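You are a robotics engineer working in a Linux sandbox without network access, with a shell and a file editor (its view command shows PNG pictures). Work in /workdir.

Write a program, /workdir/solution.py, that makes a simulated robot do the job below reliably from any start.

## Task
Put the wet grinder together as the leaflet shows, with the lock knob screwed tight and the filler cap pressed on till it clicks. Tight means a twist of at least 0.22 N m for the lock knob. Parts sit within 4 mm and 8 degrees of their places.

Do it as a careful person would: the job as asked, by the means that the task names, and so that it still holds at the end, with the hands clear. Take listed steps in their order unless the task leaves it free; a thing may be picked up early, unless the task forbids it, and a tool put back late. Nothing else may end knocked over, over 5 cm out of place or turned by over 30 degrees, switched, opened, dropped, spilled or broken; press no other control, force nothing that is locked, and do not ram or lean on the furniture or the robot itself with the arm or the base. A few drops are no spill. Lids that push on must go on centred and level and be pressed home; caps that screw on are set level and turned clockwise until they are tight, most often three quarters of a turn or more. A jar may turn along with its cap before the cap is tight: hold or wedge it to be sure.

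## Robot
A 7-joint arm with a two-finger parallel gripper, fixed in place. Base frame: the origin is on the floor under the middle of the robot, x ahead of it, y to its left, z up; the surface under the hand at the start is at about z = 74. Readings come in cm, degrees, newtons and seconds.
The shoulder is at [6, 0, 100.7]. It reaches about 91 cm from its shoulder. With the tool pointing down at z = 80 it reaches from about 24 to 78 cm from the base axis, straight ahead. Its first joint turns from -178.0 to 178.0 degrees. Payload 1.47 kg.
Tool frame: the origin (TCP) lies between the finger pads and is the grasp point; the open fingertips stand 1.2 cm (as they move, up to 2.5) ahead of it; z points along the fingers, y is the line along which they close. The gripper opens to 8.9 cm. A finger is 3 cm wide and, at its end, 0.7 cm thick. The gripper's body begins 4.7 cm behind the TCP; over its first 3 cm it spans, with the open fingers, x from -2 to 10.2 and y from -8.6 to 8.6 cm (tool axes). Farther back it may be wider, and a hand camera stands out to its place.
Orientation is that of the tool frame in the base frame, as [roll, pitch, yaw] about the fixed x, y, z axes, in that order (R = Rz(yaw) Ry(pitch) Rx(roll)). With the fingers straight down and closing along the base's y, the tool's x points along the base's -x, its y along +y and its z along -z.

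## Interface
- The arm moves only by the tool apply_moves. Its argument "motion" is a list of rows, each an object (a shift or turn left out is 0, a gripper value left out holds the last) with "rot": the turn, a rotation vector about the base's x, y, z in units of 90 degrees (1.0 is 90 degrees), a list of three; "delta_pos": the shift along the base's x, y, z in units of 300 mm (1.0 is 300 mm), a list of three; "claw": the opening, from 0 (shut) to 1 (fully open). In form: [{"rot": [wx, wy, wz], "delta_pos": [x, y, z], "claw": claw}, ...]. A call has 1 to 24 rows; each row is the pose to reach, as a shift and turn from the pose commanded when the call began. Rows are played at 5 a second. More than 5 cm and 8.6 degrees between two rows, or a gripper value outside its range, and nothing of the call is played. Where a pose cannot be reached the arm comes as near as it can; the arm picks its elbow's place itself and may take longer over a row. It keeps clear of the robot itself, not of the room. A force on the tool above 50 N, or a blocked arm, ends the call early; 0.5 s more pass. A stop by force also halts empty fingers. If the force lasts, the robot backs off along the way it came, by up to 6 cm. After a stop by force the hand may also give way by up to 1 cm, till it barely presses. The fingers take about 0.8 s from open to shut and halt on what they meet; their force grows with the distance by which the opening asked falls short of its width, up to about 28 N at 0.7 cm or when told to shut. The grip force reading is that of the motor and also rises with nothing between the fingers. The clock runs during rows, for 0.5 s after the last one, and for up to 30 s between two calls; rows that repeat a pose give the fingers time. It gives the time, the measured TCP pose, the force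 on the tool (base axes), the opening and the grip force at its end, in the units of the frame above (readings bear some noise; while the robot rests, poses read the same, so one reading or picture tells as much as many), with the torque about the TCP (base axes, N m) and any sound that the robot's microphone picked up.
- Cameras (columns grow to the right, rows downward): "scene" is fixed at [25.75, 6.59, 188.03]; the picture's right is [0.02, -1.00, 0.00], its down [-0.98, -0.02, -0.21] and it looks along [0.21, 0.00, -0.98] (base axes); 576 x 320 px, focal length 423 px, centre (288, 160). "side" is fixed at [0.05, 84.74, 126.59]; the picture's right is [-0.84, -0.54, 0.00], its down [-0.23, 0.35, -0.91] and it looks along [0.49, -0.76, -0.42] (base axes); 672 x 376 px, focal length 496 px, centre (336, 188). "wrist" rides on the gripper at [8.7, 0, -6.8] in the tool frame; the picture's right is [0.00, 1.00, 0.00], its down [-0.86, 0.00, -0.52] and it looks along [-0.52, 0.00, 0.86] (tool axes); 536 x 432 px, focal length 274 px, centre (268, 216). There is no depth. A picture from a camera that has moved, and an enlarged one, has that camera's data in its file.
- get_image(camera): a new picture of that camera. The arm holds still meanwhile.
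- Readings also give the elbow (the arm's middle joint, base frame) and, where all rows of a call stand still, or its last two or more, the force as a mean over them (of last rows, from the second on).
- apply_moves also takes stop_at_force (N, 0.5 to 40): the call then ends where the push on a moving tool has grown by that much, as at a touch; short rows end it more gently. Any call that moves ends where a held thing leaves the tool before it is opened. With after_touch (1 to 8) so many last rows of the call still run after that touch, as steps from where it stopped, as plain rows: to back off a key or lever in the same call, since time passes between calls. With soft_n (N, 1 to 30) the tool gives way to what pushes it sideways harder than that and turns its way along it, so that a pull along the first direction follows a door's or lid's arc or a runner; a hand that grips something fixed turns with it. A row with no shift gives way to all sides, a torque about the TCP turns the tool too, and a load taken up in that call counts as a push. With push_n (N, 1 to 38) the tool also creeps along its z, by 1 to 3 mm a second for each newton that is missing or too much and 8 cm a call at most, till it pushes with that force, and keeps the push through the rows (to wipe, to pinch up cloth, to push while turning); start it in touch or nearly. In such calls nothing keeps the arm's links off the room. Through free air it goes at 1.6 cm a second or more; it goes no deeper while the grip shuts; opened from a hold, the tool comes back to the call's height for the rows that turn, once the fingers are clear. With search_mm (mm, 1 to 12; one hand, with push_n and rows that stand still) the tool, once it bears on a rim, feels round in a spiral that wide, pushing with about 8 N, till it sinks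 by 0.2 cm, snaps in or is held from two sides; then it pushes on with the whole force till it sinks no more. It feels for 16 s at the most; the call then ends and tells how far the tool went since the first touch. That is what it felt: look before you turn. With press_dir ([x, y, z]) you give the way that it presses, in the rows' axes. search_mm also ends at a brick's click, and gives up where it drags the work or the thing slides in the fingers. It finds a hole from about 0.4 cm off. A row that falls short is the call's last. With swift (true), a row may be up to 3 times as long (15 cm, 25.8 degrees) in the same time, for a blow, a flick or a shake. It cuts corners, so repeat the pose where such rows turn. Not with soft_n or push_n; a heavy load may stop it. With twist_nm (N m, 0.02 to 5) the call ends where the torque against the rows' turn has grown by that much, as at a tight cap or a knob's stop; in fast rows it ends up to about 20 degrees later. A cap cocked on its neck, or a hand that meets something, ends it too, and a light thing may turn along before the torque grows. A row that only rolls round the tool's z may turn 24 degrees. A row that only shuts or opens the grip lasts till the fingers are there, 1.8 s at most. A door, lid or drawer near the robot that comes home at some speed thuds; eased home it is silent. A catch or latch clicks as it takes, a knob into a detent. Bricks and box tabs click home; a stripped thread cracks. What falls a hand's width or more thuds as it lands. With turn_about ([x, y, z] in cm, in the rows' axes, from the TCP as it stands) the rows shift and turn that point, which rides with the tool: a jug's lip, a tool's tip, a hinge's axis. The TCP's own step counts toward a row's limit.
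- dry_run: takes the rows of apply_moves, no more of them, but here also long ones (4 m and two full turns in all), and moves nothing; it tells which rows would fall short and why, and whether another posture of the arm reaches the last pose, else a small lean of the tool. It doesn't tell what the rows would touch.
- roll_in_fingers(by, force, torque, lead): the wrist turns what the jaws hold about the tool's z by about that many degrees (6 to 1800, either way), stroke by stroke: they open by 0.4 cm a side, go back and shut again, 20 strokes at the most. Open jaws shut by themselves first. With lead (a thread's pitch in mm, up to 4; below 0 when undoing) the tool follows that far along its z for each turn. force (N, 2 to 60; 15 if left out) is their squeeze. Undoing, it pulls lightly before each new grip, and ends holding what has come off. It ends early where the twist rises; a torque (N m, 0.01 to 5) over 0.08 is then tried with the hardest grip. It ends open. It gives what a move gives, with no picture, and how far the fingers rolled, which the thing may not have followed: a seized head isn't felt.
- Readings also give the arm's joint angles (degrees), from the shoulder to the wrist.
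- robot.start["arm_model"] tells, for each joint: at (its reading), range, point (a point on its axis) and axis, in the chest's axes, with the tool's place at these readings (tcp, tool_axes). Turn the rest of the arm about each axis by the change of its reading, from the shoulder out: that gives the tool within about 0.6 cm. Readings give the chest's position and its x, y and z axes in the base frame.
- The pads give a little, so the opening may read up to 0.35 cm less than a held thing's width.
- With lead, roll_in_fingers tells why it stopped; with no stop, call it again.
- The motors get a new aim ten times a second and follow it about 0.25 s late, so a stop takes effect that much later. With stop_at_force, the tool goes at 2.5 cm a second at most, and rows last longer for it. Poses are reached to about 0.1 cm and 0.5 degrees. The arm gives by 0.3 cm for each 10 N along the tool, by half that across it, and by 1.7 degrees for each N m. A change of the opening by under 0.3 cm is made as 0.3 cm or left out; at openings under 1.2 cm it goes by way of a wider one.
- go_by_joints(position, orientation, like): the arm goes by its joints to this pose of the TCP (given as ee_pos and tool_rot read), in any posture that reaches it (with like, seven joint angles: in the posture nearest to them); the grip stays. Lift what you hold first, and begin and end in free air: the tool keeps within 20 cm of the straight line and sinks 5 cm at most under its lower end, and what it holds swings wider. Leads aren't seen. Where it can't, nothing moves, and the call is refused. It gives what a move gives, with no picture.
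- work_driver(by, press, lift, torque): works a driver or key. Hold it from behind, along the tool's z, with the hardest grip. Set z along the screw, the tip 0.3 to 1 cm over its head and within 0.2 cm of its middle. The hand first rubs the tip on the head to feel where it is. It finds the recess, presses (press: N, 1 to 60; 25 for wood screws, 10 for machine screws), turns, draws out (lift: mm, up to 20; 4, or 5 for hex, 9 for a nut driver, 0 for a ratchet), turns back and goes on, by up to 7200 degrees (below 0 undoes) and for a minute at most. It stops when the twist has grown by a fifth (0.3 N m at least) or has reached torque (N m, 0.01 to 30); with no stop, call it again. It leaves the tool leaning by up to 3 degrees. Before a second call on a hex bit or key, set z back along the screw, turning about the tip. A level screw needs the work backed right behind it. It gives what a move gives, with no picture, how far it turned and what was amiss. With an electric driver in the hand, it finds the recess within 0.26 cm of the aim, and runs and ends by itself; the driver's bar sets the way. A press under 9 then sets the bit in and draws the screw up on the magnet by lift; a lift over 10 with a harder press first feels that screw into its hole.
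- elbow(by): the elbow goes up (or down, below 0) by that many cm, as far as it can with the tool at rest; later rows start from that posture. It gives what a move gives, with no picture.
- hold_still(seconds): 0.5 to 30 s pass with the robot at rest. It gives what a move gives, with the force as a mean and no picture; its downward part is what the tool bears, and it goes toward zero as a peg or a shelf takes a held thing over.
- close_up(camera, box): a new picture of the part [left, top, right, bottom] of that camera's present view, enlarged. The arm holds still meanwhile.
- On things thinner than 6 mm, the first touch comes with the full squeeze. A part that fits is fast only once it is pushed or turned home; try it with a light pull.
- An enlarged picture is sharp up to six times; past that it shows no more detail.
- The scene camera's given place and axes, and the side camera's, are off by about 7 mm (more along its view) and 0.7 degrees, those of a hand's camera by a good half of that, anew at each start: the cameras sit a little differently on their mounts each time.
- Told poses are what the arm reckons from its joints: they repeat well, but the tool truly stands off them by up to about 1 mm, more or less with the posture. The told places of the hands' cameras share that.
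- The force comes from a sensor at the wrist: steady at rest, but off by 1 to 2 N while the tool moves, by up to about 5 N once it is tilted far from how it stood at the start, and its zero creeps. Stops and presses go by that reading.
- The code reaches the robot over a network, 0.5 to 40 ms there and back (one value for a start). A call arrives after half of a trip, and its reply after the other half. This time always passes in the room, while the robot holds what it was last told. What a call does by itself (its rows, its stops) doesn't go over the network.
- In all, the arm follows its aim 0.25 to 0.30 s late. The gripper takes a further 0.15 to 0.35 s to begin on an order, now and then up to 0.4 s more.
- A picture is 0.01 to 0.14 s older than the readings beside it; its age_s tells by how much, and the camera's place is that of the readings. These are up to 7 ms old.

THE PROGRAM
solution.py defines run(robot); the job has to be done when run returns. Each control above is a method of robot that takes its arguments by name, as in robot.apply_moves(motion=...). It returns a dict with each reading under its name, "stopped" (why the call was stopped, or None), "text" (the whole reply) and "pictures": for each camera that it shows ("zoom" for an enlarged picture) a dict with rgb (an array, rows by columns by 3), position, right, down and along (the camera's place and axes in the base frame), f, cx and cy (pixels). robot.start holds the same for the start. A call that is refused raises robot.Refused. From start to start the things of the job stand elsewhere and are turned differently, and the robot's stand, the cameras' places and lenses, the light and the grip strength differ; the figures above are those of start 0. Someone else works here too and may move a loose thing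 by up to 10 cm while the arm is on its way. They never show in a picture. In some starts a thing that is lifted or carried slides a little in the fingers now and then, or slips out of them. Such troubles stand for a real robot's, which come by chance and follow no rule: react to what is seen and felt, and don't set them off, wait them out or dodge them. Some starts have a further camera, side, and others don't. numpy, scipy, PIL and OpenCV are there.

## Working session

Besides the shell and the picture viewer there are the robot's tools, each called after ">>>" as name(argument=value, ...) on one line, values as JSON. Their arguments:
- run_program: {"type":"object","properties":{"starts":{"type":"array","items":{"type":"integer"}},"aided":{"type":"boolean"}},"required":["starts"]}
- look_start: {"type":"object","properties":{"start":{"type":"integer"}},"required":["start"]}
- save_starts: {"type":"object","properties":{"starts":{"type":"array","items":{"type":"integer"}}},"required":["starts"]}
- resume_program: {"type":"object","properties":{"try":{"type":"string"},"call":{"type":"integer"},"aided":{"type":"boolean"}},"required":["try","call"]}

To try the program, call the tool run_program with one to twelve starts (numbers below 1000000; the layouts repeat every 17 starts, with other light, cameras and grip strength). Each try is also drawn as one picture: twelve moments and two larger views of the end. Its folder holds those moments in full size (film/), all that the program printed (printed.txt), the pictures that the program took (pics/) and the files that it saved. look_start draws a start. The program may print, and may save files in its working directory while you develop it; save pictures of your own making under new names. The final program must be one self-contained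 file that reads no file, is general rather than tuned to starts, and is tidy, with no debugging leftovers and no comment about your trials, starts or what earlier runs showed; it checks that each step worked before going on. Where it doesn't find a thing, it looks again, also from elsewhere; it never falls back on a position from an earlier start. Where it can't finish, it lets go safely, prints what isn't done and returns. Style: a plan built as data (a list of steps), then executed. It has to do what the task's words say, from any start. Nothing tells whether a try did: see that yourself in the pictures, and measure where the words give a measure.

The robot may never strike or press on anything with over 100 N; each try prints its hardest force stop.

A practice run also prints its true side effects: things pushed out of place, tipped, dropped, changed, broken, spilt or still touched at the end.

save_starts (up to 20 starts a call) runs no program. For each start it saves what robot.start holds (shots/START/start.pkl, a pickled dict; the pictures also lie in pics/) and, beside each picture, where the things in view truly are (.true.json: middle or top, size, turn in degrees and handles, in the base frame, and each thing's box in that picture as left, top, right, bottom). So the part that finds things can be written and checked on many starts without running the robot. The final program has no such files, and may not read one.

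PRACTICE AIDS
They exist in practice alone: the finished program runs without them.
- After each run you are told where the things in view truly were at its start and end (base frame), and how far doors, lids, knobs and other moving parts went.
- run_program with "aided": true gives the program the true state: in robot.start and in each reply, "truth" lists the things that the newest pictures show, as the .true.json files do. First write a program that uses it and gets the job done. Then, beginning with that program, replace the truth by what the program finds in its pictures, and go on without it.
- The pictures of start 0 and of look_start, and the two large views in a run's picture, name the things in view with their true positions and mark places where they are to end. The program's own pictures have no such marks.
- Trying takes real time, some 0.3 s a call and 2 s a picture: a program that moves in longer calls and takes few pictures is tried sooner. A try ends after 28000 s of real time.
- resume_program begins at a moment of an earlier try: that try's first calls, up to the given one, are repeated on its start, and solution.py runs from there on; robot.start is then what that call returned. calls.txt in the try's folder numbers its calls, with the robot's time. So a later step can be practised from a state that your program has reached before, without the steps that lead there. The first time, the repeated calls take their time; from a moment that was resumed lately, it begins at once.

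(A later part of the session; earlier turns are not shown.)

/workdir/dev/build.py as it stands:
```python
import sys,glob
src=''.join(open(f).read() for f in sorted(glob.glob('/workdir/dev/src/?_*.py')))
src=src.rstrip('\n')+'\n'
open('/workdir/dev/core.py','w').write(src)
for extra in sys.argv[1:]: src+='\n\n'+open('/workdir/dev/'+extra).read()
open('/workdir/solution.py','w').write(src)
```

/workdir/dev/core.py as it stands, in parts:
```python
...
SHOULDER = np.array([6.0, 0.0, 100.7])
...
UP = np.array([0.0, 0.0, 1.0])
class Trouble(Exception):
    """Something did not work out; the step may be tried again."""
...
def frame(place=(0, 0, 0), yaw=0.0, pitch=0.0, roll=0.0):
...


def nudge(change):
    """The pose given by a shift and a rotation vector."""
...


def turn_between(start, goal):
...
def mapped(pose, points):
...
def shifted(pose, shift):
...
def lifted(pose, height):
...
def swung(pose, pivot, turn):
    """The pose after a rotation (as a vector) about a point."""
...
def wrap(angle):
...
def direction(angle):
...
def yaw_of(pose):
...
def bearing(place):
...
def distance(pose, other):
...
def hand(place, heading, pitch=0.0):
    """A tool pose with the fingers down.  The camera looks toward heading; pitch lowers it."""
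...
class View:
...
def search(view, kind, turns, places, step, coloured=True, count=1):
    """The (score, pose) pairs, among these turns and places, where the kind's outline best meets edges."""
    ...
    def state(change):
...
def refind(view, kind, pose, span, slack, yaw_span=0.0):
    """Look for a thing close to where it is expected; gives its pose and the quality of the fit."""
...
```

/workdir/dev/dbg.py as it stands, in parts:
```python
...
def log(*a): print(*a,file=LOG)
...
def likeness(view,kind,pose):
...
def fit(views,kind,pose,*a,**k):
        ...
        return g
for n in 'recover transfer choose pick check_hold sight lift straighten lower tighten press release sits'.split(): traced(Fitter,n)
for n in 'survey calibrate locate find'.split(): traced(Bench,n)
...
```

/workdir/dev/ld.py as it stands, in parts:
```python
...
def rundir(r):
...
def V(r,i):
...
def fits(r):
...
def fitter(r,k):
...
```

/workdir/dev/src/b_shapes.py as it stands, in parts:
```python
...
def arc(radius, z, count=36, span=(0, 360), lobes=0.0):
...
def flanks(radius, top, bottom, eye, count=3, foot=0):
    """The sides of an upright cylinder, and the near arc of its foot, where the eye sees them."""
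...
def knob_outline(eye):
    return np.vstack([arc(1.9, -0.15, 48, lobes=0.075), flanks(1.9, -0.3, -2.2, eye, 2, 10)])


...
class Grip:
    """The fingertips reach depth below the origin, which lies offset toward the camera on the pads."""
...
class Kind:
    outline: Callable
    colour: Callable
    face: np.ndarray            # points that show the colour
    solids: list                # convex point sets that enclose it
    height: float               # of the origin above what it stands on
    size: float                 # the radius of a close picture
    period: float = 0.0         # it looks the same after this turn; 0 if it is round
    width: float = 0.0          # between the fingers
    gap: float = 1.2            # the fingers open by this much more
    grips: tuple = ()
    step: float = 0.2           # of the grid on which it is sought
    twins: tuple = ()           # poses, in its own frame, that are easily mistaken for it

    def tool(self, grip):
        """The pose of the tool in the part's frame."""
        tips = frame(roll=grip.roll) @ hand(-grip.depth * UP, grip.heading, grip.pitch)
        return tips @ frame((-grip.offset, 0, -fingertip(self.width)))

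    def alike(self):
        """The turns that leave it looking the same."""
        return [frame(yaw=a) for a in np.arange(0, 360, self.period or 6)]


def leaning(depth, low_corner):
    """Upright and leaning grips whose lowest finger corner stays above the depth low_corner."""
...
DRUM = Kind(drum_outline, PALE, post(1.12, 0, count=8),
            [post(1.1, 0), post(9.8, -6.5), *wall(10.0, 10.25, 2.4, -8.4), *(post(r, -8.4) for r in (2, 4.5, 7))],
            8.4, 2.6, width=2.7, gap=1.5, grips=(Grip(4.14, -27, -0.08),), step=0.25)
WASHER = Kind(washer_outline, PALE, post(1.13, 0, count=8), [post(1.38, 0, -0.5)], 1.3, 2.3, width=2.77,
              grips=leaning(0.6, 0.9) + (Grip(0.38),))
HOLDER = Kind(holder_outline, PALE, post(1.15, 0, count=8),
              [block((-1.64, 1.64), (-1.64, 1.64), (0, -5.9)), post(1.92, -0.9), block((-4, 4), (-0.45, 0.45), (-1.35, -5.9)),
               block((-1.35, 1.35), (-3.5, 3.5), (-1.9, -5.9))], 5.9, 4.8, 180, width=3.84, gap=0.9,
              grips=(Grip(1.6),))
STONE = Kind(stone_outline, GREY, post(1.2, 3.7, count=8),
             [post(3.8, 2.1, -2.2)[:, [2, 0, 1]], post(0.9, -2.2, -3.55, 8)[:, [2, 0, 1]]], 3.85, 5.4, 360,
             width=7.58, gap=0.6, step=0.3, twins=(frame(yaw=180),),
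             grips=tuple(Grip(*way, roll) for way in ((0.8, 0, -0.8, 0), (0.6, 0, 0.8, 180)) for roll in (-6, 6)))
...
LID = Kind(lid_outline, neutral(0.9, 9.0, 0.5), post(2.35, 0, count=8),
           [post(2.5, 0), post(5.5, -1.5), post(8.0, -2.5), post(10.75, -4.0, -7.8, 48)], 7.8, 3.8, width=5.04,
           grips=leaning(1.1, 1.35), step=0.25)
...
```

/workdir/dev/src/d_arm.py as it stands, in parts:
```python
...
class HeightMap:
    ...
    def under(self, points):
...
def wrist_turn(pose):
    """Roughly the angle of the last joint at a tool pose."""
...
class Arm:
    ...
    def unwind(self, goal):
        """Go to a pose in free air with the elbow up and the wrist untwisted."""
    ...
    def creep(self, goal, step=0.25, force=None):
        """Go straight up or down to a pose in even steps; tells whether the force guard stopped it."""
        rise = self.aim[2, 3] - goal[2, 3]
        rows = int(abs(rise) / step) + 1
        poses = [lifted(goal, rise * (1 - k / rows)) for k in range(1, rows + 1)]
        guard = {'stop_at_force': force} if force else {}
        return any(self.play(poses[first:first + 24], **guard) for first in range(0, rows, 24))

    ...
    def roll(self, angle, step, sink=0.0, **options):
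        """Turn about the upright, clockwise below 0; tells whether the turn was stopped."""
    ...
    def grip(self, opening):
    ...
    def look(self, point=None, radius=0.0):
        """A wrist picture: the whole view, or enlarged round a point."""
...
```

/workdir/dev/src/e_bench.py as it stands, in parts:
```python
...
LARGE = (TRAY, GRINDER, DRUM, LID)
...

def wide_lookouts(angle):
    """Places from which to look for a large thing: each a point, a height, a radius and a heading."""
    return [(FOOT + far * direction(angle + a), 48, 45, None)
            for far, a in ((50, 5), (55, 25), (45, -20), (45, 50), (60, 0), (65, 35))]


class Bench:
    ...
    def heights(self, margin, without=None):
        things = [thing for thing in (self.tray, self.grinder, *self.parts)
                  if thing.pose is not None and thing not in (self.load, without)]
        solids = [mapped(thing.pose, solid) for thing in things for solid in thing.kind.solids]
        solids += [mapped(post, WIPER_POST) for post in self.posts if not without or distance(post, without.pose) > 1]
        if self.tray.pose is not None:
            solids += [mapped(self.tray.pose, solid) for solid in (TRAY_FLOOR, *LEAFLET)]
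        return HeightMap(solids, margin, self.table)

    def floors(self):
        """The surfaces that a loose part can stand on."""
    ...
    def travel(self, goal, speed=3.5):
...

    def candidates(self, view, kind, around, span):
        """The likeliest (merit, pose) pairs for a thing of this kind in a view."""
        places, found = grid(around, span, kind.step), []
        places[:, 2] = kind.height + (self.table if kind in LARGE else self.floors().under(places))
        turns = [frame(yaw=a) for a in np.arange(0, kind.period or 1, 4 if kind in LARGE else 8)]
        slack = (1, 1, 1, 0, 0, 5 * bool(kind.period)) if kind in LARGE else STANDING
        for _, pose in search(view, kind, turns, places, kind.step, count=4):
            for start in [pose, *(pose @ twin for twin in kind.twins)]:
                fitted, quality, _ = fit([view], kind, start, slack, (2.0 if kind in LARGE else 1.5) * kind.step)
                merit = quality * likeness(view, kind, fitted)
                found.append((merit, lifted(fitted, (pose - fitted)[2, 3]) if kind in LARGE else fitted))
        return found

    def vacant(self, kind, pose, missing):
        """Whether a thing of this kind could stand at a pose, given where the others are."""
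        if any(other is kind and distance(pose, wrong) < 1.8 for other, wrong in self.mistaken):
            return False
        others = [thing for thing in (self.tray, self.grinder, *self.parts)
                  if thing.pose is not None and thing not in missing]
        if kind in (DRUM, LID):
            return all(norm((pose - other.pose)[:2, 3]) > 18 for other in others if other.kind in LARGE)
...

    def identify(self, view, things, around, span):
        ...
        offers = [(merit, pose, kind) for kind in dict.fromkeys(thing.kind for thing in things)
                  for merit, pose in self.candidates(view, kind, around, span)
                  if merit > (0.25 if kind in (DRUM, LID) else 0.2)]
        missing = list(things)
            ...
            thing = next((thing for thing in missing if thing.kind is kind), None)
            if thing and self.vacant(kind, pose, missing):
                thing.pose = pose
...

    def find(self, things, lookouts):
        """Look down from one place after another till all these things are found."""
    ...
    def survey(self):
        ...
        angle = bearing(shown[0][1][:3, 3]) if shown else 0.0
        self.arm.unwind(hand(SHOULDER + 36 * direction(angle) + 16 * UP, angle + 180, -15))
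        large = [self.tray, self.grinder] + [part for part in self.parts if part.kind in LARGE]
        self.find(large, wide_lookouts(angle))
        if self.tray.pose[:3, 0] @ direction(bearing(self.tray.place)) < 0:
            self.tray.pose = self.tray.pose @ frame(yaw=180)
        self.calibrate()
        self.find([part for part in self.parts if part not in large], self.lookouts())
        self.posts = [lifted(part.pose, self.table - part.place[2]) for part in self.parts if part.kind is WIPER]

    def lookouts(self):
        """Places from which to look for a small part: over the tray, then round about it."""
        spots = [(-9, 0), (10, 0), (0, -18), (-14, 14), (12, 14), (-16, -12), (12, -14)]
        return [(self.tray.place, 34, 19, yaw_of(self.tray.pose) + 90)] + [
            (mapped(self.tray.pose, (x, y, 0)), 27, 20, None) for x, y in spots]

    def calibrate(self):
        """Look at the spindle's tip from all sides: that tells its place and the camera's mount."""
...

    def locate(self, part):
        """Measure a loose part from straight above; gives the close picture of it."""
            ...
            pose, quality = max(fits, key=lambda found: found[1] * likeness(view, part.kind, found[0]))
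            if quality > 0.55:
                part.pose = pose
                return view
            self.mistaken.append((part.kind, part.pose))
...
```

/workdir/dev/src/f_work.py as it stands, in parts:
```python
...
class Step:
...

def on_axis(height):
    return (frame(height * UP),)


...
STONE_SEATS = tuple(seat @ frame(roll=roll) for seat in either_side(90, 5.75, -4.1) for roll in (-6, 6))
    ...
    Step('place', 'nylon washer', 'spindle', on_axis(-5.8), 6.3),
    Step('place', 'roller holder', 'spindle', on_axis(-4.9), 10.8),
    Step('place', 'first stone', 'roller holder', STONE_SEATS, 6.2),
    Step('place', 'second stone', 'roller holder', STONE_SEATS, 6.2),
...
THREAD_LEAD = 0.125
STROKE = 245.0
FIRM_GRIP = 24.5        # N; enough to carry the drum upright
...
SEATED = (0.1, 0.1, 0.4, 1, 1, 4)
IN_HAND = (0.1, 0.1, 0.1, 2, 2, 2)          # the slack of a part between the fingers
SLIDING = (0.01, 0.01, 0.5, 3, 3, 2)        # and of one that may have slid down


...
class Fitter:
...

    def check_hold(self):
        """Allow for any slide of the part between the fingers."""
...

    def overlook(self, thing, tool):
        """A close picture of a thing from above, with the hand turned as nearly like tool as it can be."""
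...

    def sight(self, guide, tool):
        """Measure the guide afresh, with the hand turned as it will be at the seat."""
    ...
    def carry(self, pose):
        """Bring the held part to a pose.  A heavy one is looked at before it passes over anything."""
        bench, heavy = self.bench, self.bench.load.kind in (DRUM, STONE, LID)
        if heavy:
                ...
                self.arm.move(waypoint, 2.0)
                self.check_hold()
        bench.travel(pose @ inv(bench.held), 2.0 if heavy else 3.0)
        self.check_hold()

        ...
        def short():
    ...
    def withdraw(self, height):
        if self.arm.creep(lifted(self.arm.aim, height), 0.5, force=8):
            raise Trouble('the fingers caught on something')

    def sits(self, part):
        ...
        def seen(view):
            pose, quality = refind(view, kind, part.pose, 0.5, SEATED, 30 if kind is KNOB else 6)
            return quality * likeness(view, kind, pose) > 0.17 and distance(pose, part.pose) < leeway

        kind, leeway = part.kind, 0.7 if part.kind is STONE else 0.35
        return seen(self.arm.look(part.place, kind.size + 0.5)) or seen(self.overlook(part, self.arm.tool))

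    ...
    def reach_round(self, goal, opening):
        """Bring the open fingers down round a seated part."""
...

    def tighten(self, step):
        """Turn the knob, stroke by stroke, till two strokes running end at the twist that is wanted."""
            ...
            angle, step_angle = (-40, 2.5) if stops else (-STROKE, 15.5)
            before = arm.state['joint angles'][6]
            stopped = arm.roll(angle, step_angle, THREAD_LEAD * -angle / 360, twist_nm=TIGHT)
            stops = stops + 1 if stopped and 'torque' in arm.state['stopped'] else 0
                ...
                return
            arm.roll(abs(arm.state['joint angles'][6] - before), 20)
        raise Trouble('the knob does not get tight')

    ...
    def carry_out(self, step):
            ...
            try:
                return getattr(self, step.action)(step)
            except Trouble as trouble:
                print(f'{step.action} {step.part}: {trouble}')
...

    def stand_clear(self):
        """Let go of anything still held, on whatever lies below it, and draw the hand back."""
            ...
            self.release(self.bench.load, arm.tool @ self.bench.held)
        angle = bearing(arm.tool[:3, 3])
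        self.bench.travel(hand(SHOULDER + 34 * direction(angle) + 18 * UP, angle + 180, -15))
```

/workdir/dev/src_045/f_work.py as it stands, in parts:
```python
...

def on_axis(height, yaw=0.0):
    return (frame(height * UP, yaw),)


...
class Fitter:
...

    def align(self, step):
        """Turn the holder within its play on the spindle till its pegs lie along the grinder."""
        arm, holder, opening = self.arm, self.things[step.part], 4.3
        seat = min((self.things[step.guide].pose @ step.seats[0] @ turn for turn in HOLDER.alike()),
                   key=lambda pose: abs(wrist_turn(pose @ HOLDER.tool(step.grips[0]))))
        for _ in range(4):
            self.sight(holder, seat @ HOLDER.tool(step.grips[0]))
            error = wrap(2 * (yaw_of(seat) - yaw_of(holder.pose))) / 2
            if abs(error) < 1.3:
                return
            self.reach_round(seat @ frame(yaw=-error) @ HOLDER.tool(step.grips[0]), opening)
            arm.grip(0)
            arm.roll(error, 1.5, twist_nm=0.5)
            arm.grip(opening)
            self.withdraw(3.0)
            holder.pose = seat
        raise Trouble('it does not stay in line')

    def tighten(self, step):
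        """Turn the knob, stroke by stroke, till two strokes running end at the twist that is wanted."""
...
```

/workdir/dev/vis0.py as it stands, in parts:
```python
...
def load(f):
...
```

View /workdir/dev/m1.png

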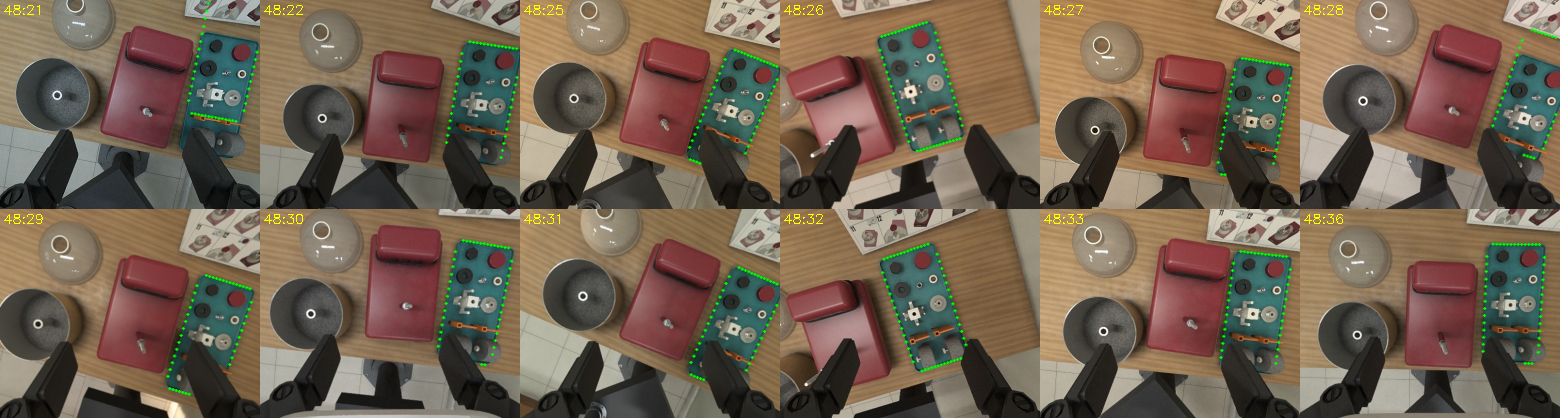

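```bash
cd /workdir/dev; python - <<'EOF'
def sub(p,pairs):
    s=open(p).read()
    for a,b in pairs:
        assert s.count(a)==1,(p,a,s.count(a)); s=s.replace(a,b)
    open(p,'w').write(s)
sub('src/b_shapes.py',[
("    return np.vstack([arc(1.9, -0.15, 48, lobes=0.075), flanks(1.9, -0.3, -2.2, eye, 2, 10)])",
 "    return np.vstack([arc(1.9, -0.17, 42, lobes=0.075), arc(1.71, 0, 36, lobes=0.065),\n                      flanks(1.9, -0.3, -2.2, eye, 2, 10)])"),
("    twins: tuple = ()           # poses, in its own frame, that are easily mistaken for it\n",
 "    twins: tuple = ()           # poses, in its own frame, that are easily mistaken for it\n    perch: float = 0.0          # it stands this much lower when it is off its peg\n"),
("grips=leaning(0.6, 0.9) + (Grip(0.38),))","grips=leaning(0.6, 0.9) + (Grip(0.38),), perch=0.8)"),
])
sub('src/d_arm.py',[
('''        """Go straight up or down to a pose in even steps; tells whether the force guard stopped it."""
        rise = self.aim[2, 3] - goal[2, 3]
        rows = int(abs(rise) / step) + 1
        poses = [lifted(goal, rise * (1 - k / rows)) for k in range(1, rows + 1)]
''','''        """Go straight to a pose in even steps; tells whether the force guard stopped it."""
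        back = (self.aim - goal)[:3, 3]
        rows = int(norm(back) / step) + 1
        poses = [shifted(goal, back * (1 - k / rows)) for k in range(1, rows + 1)]
'''),
])
sub('src/e_bench.py',[
('''        places[:, 2] = kind.height + (self.table if kind in LARGE else self.floors().under(places))
''','''        places[:, 2] = kind.height + (self.table if kind in LARGE else self.floors().under(places))
        for other in known * (kind not in LARGE):
            places = places[norm((places - other.place)[:, :2], axis=1) > (0 if other.kind in LARGE else 1.8)]
'''),
("def candidates(self, view, kind, around, span):","def candidates(self, view, kind, around, span, known=()):"),
("places, kind.step, count=4):","places, kind.step, count=4 if kind in LARGE else 6):"),
('''                merit = quality * likeness(view, kind, fitted)
                found.append((merit, lifted(fitted, (pose - fitted)[2, 3]) if kind in LARGE else fitted))
''','''                found.append((quality * likeness(view, kind, fitted), lifted(fitted, (pose - fitted)[2, 3])))
'''),
('''    def vacant(self, kind, pose, missing):
        """Whether a thing of this kind could stand at a pose, given where the others are."""
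        if any(other is kind and distance(pose, wrong) < 1.8 for other, wrong in self.mistaken):
            return False
        others = [thing for thing in (self.tray, self.grinder, *self.parts)
                  if thing.pose is not None and thing not in missing]
''','''    def known(self, *without):
        return [thing for thing in (self.tray, self.grinder, *self.parts)
                if thing.pose is not None and thing not in without]

    def vacant(self, kind, pose, others):
        """Whether a thing of this kind could stand at a pose, given where the others are."""
        if any(other is kind and distance(pose, wrong) < 1.8 for other, wrong in self.mistaken):
            return False
'''),
("self.candidates(view, kind, around, span)\n","self.candidates(view, kind, around, span, self.known(*things))\n"),
("self.vacant(kind, pose, missing)","self.vacant(kind, pose, self.known(*missing))"),
('''        things = [thing for thing in (self.tray, self.grinder, *self.parts)
                  if thing.pose is not None and thing not in (self.load, without)]
        solids = [mapped(thing.pose, solid) for thing in things for solid in thing.kind.solids]
''','''        solids = [mapped(thing.pose, solid) for thing in self.known(self.load, without) for solid in thing.kind.solids]
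'''),
('''        self.arm.unwind(hand(SHOULDER + 36 * direction(angle) + 16 * UP, angle + 180, -15))
''','''        self.arm.unwind(at_ease(angle))
'''),
('''        if self.tray.pose[:3, 0] @ direction(bearing(self.tray.place)) < 0:
            self.tray.pose = self.tray.pose @ frame(yaw=180)
        self.calibrate()
''','''        self.find([self.tray], [(self.tray.place, 46, 36, yaw_of(self.tray.pose) + 90)] + wide_lookouts(angle))
        if self.tray.pose[:3, 0] @ direction(bearing(self.tray.place)) < 0:
            self.tray.pose = self.tray.pose @ frame(yaw=180)
        self.calibrate()
'''),
('''def wide_lookouts(angle):''','''def at_ease(angle):
    """A tool pose high above everything, toward a bearing."""
    return hand(SHOULDER + 35 * direction(angle) + 17 * UP, angle + 180, -15)


def wide_lookouts(angle):'''),
('''        spots = [(-9, 0), (10, 0), (0, -18), (-14, 14), (12, 14), (-16, -12), (12, -14)]
        return [(self.tray.place, 34, 19, yaw_of(self.tray.pose) + 90)] + [
            (mapped(self.tray.pose, (x, y, 0)), 27, 20, None) for x, y in spots]
''','''        across, tray = yaw_of(self.tray.pose) + 90, self.tray.pose
        return ([(self.tray.place, 34, 21, across)]
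                + [(mapped(tray, (x, 0, 0)), 28, 14, facing) for facing in (across, None) for x in (-12, 11)]
                + [(mapped(tray, (x, y, 0)), 27, 20, None) for x, y in product((0, -16, 13), (-14, 14))])
'''),
('''            if quality > 0.55:
                part.pose = pose
''','''            if quality > 0.55:
                part.pose = self.grounded(part.kind, pose)
'''),
('''    def locate(self, part):''','''    def grounded(self, kind, pose):
        """The pose, kept at a height that the surface under it allows."""
        level = kind.height + (self.table if kind in LARGE else self.floors().under(pose[:3, 3]))
        return lifted(pose, np.clip(pose[2, 3], level - kind.perch - 0.15, level + 0.15) - pose[2, 3])

    def locate(self, part):'''),
])
old=open('src/f_work.py').read()
sub('src/f_work.py',[
("    Step('place', 'first stone'","    Step('align', 'roller holder', 'spindle', on_axis(-4.9, 1.0), grips=(Grip(0.75),)),\n    Step('place', 'first stone'"),
("""def on_axis(height):
    return (frame(height * UP),)""","""def on_axis(height, yaw=0.0):
    return (frame(height * UP, yaw),)"""),
("'spindle', on_axis(-4.9), 10.8)","'spindle', on_axis(-4.9, 1.0), 10.8)"),
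("STROKE = 245.0","STROKE = 240.0"),
(old[old.index("    def check_hold("):old.index("    def overlook(")],'''    def check_hold(self, touched=False):
        """Allow for any slide of the part between the fingers; if it is heavy or was touched it may have swung."""
        bench, tool, kind = self.bench, self.arm.tool, self.bench.load.kind
        before, swings = tool @ self.as_seen, touched or kind in HEAVY
        place, slack = before[:3, 3], SWINGING if swings else SLIDING
        view = self.arm.look(place, kind.size + 1.0)
        plumb = place + np.arange(-3.2 if kind is DRUM else -1.6, 0.31, 0.06)[:, None] * UP
        guesses = [(1.0, before, IN_HAND), (1.1, before, slack)]
        for handicap, angles in ((1.2, [0]), (1.4, range(-18, 19, 3)))[:1 + swings]:
            turns = [nudge([0, 0, 0, *angle * tool[:3, 1]]) @ shifted(before, -place) for angle in angles]
            guesses += [(handicap, start, slack) for _, start in search(view, kind, turns, plumb, 0.1, coloured=False)]
        best, now = 0.1, before
        for handicap, start, slack in guesses:
            pose, quality, _ = fit([view], kind, start, slack, 0.12)
            merit = quality * likeness(view, kind, pose) / handicap
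            if quality > 0.4 and merit > best:
                best, now = merit, pose
        if distance(now, before) > 0.1 or swings and norm(turn_between(before, now)) > 2.5:
            now = inv(tool) @ now
            bench.held, self.as_seen = now @ inv(self.as_seen) @ bench.held, now

'''),
("""SLIDING = (0.01, 0.01, 0.5, 3, 3, 2)        # and of one that may have slid down
""","""SLIDING = (0.01, 0.01, 0.5, 0.3, 0.3, 0.3)  # of one that may have slid down
SWINGING = (0.01, 0.01, 0.5, 3, 3, 2)       # and of one that may also have turned
HEAVY = (DRUM, STONE, LID)
"""),
("self.bench.load.kind in (DRUM, STONE, LID)","self.bench.load.kind in HEAVY"),
("""                self.check_hold()
                if short() > step.play:""","""                self.check_hold(touched=True)
                if short() > step.play:"""),
("""        if self.arm.creep(lifted(self.arm.aim, height), 0.5, force=8):""","""        if self.arm.creep(self.arm.aim @ frame((0, 0, -height)), 0.5, force=8):"""),
("""            return quality * likeness(view, kind, pose) > 0.17 and distance(pose, part.pose) < leeway

        kind, leeway = part.kind, 0.7 if part.kind is STONE else 0.35
""","""            return quality * likeness(view, kind, pose) > least and distance(pose, part.pose) < leeway

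        kind = part.kind
        least, leeway = (0.1, 0.7) if kind is STONE else (0.17, 0.35)
"""),
("    def tighten(self, step):",'''    def align(self, step):
        """Turn the holder within its play on the spindle till its pegs lie along the grinder."""
        arm, holder, tool, opening = self.arm, self.things[step.part], HOLDER.tool(step.grips[0]), 4.3
        seat = min((self.things[step.guide].pose @ step.seats[0] @ turn for turn in HOLDER.alike()),
                   key=lambda pose: abs(wrist_turn(pose @ tool)))
        for tolerance in (1.2, 1.2, 2.0, 3.0):
            self.sight(holder, seat @ tool)
            error = wrap(2 * (yaw_of(seat) - yaw_of(holder.pose))) / 2
            if abs(error) < tolerance:
                return
            self.reach_round(seat @ frame(yaw=-error) @ tool, opening)
            arm.grip(0)
            arm.roll(error, 1.5, twist_nm=0.5)
            arm.grip(opening)
            self.withdraw(3.0)
            holder.pose = seat
        raise Trouble('it does not stay in line')

    def tighten(self, step):'''),
("            before = arm.state['joint angles'][6]\n",""),
("arm.roll(abs(arm.state['joint angles'][6] - before), 20)","arm.roll((yaw_of(wound) - yaw_of(arm.aim) + 20) % 360 - 20, 20)"),
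("""            try:
                return getattr""","""            try:
                if abs(self.arm.state['joint angles'][2]) > 75:
                    self.stand_clear()
                    self.arm.unwind(self.arm.aim)
                return getattr"""),
("""        angle = bearing(arm.tool[:3, 3])
        self.bench.travel(hand(SHOULDER + 34 * direction(angle) + 18 * UP, angle + 180, -15))
""","""        self.bench.travel(at_ease(bearing(arm.tool[:3, 3])))
"""),
])
sub('src/e_bench.py',[('''        for other in known * (kind not in LARGE):
            places = places[norm((places - other.place)[:, :2], axis=1) > (0 if other.kind in LARGE else 1.8)]
''','''        for other in known:
            if kind not in LARGE and other.kind not in LARGE:
                places = places[norm((places - other.place)[:, :2], axis=1) > 1.8]
''')])
s=open('dbg.py').read(); s=s.replace(" lower tighten"," lower align tighten"); open('dbg.py','w').write(s)
EOF
python build.py; python - <<'EOF'
from ld import *
import re
# stones: merits in the first close view, and at empty seats
for s in (22,25,26,27,29,30,31,32,33,36):
    r='48:%d'%s; f=fitter(r,4); b=f.bench; F=fits(r)
    i=min(x[1][0] for x in F if x[0]=='STONE'); v=V(r,i)
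    T=[p.pose for p in b.parts if p.kind is STONE]
    c=sorted(b.candidates(v,STONE,b.tray.place,25),key=lambda o:-o[0])
    txt=open(rundir(r)+'/log.txt').read(); j=int(re.search(r'STEP 4 .*?> sight.*?views (\d+)',txt,re.S).group(1))+1; w=V(r,j)
    e=[]
    for seat in STONE_SEATS[::2]:
        p,q=refind(w,STONE,f.things['roller holder'].pose@seat,.5,SEATED,6); e.append('%.2f'%(q*likeness(w,STONE,p)))
    print(s,['%.2f%s'%(m,'*' if min(distance(p,t) for t in T)<1 else '') for m,p in c[:5]],'empty',e)
EOF
```

```text
22 ['0.33*', '0.26*', '0.19*', '0.17*', '0.14'] empty ['0.03', '0.00']
25 ['0.33*', '0.24*', '0.22*', '0.19*', '0.14'] empty ['0.04', '0.00']
26 ['0.32*', '0.19*', '0.19*', '0.18*', '0.15'] empty ['0.02', '0.00']
27 ['0.38*', '0.26*', '0.15', '0.15*', '0.13'] empty ['0.02', '0.00']
29 ['0.31*', '0.27*', '0.21*', '0.18*', '0.13'] empty ['0.02', '0.00']
30 ['0.25*', '0.23*', '0.20*', '0.11*', '0.10'] empty ['0.00', '0.03']
31 ['0.19*', '0.16*', '0.15', '0.14*', '0.11'] empty ['0.03', '0.00']
32 ['0.33*', '0.31*', '0.21*', '0.19*', '0.16'] empty ['0.03', '0.00']
33 ['0.33*', '0.33*', '0.19*', '0.19*', '0.16'] empty ['0.04', '0.00']
36 ['0.28*', '0.28*', '0.18*', '0.18*', '0.10'] empty ['0.00', '0.02']
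```

```bash
cd /workdir/dev; python build.py dbg.py; python -m pyflakes core.py 2>/dev/null | head
```

```text
(no output)
```

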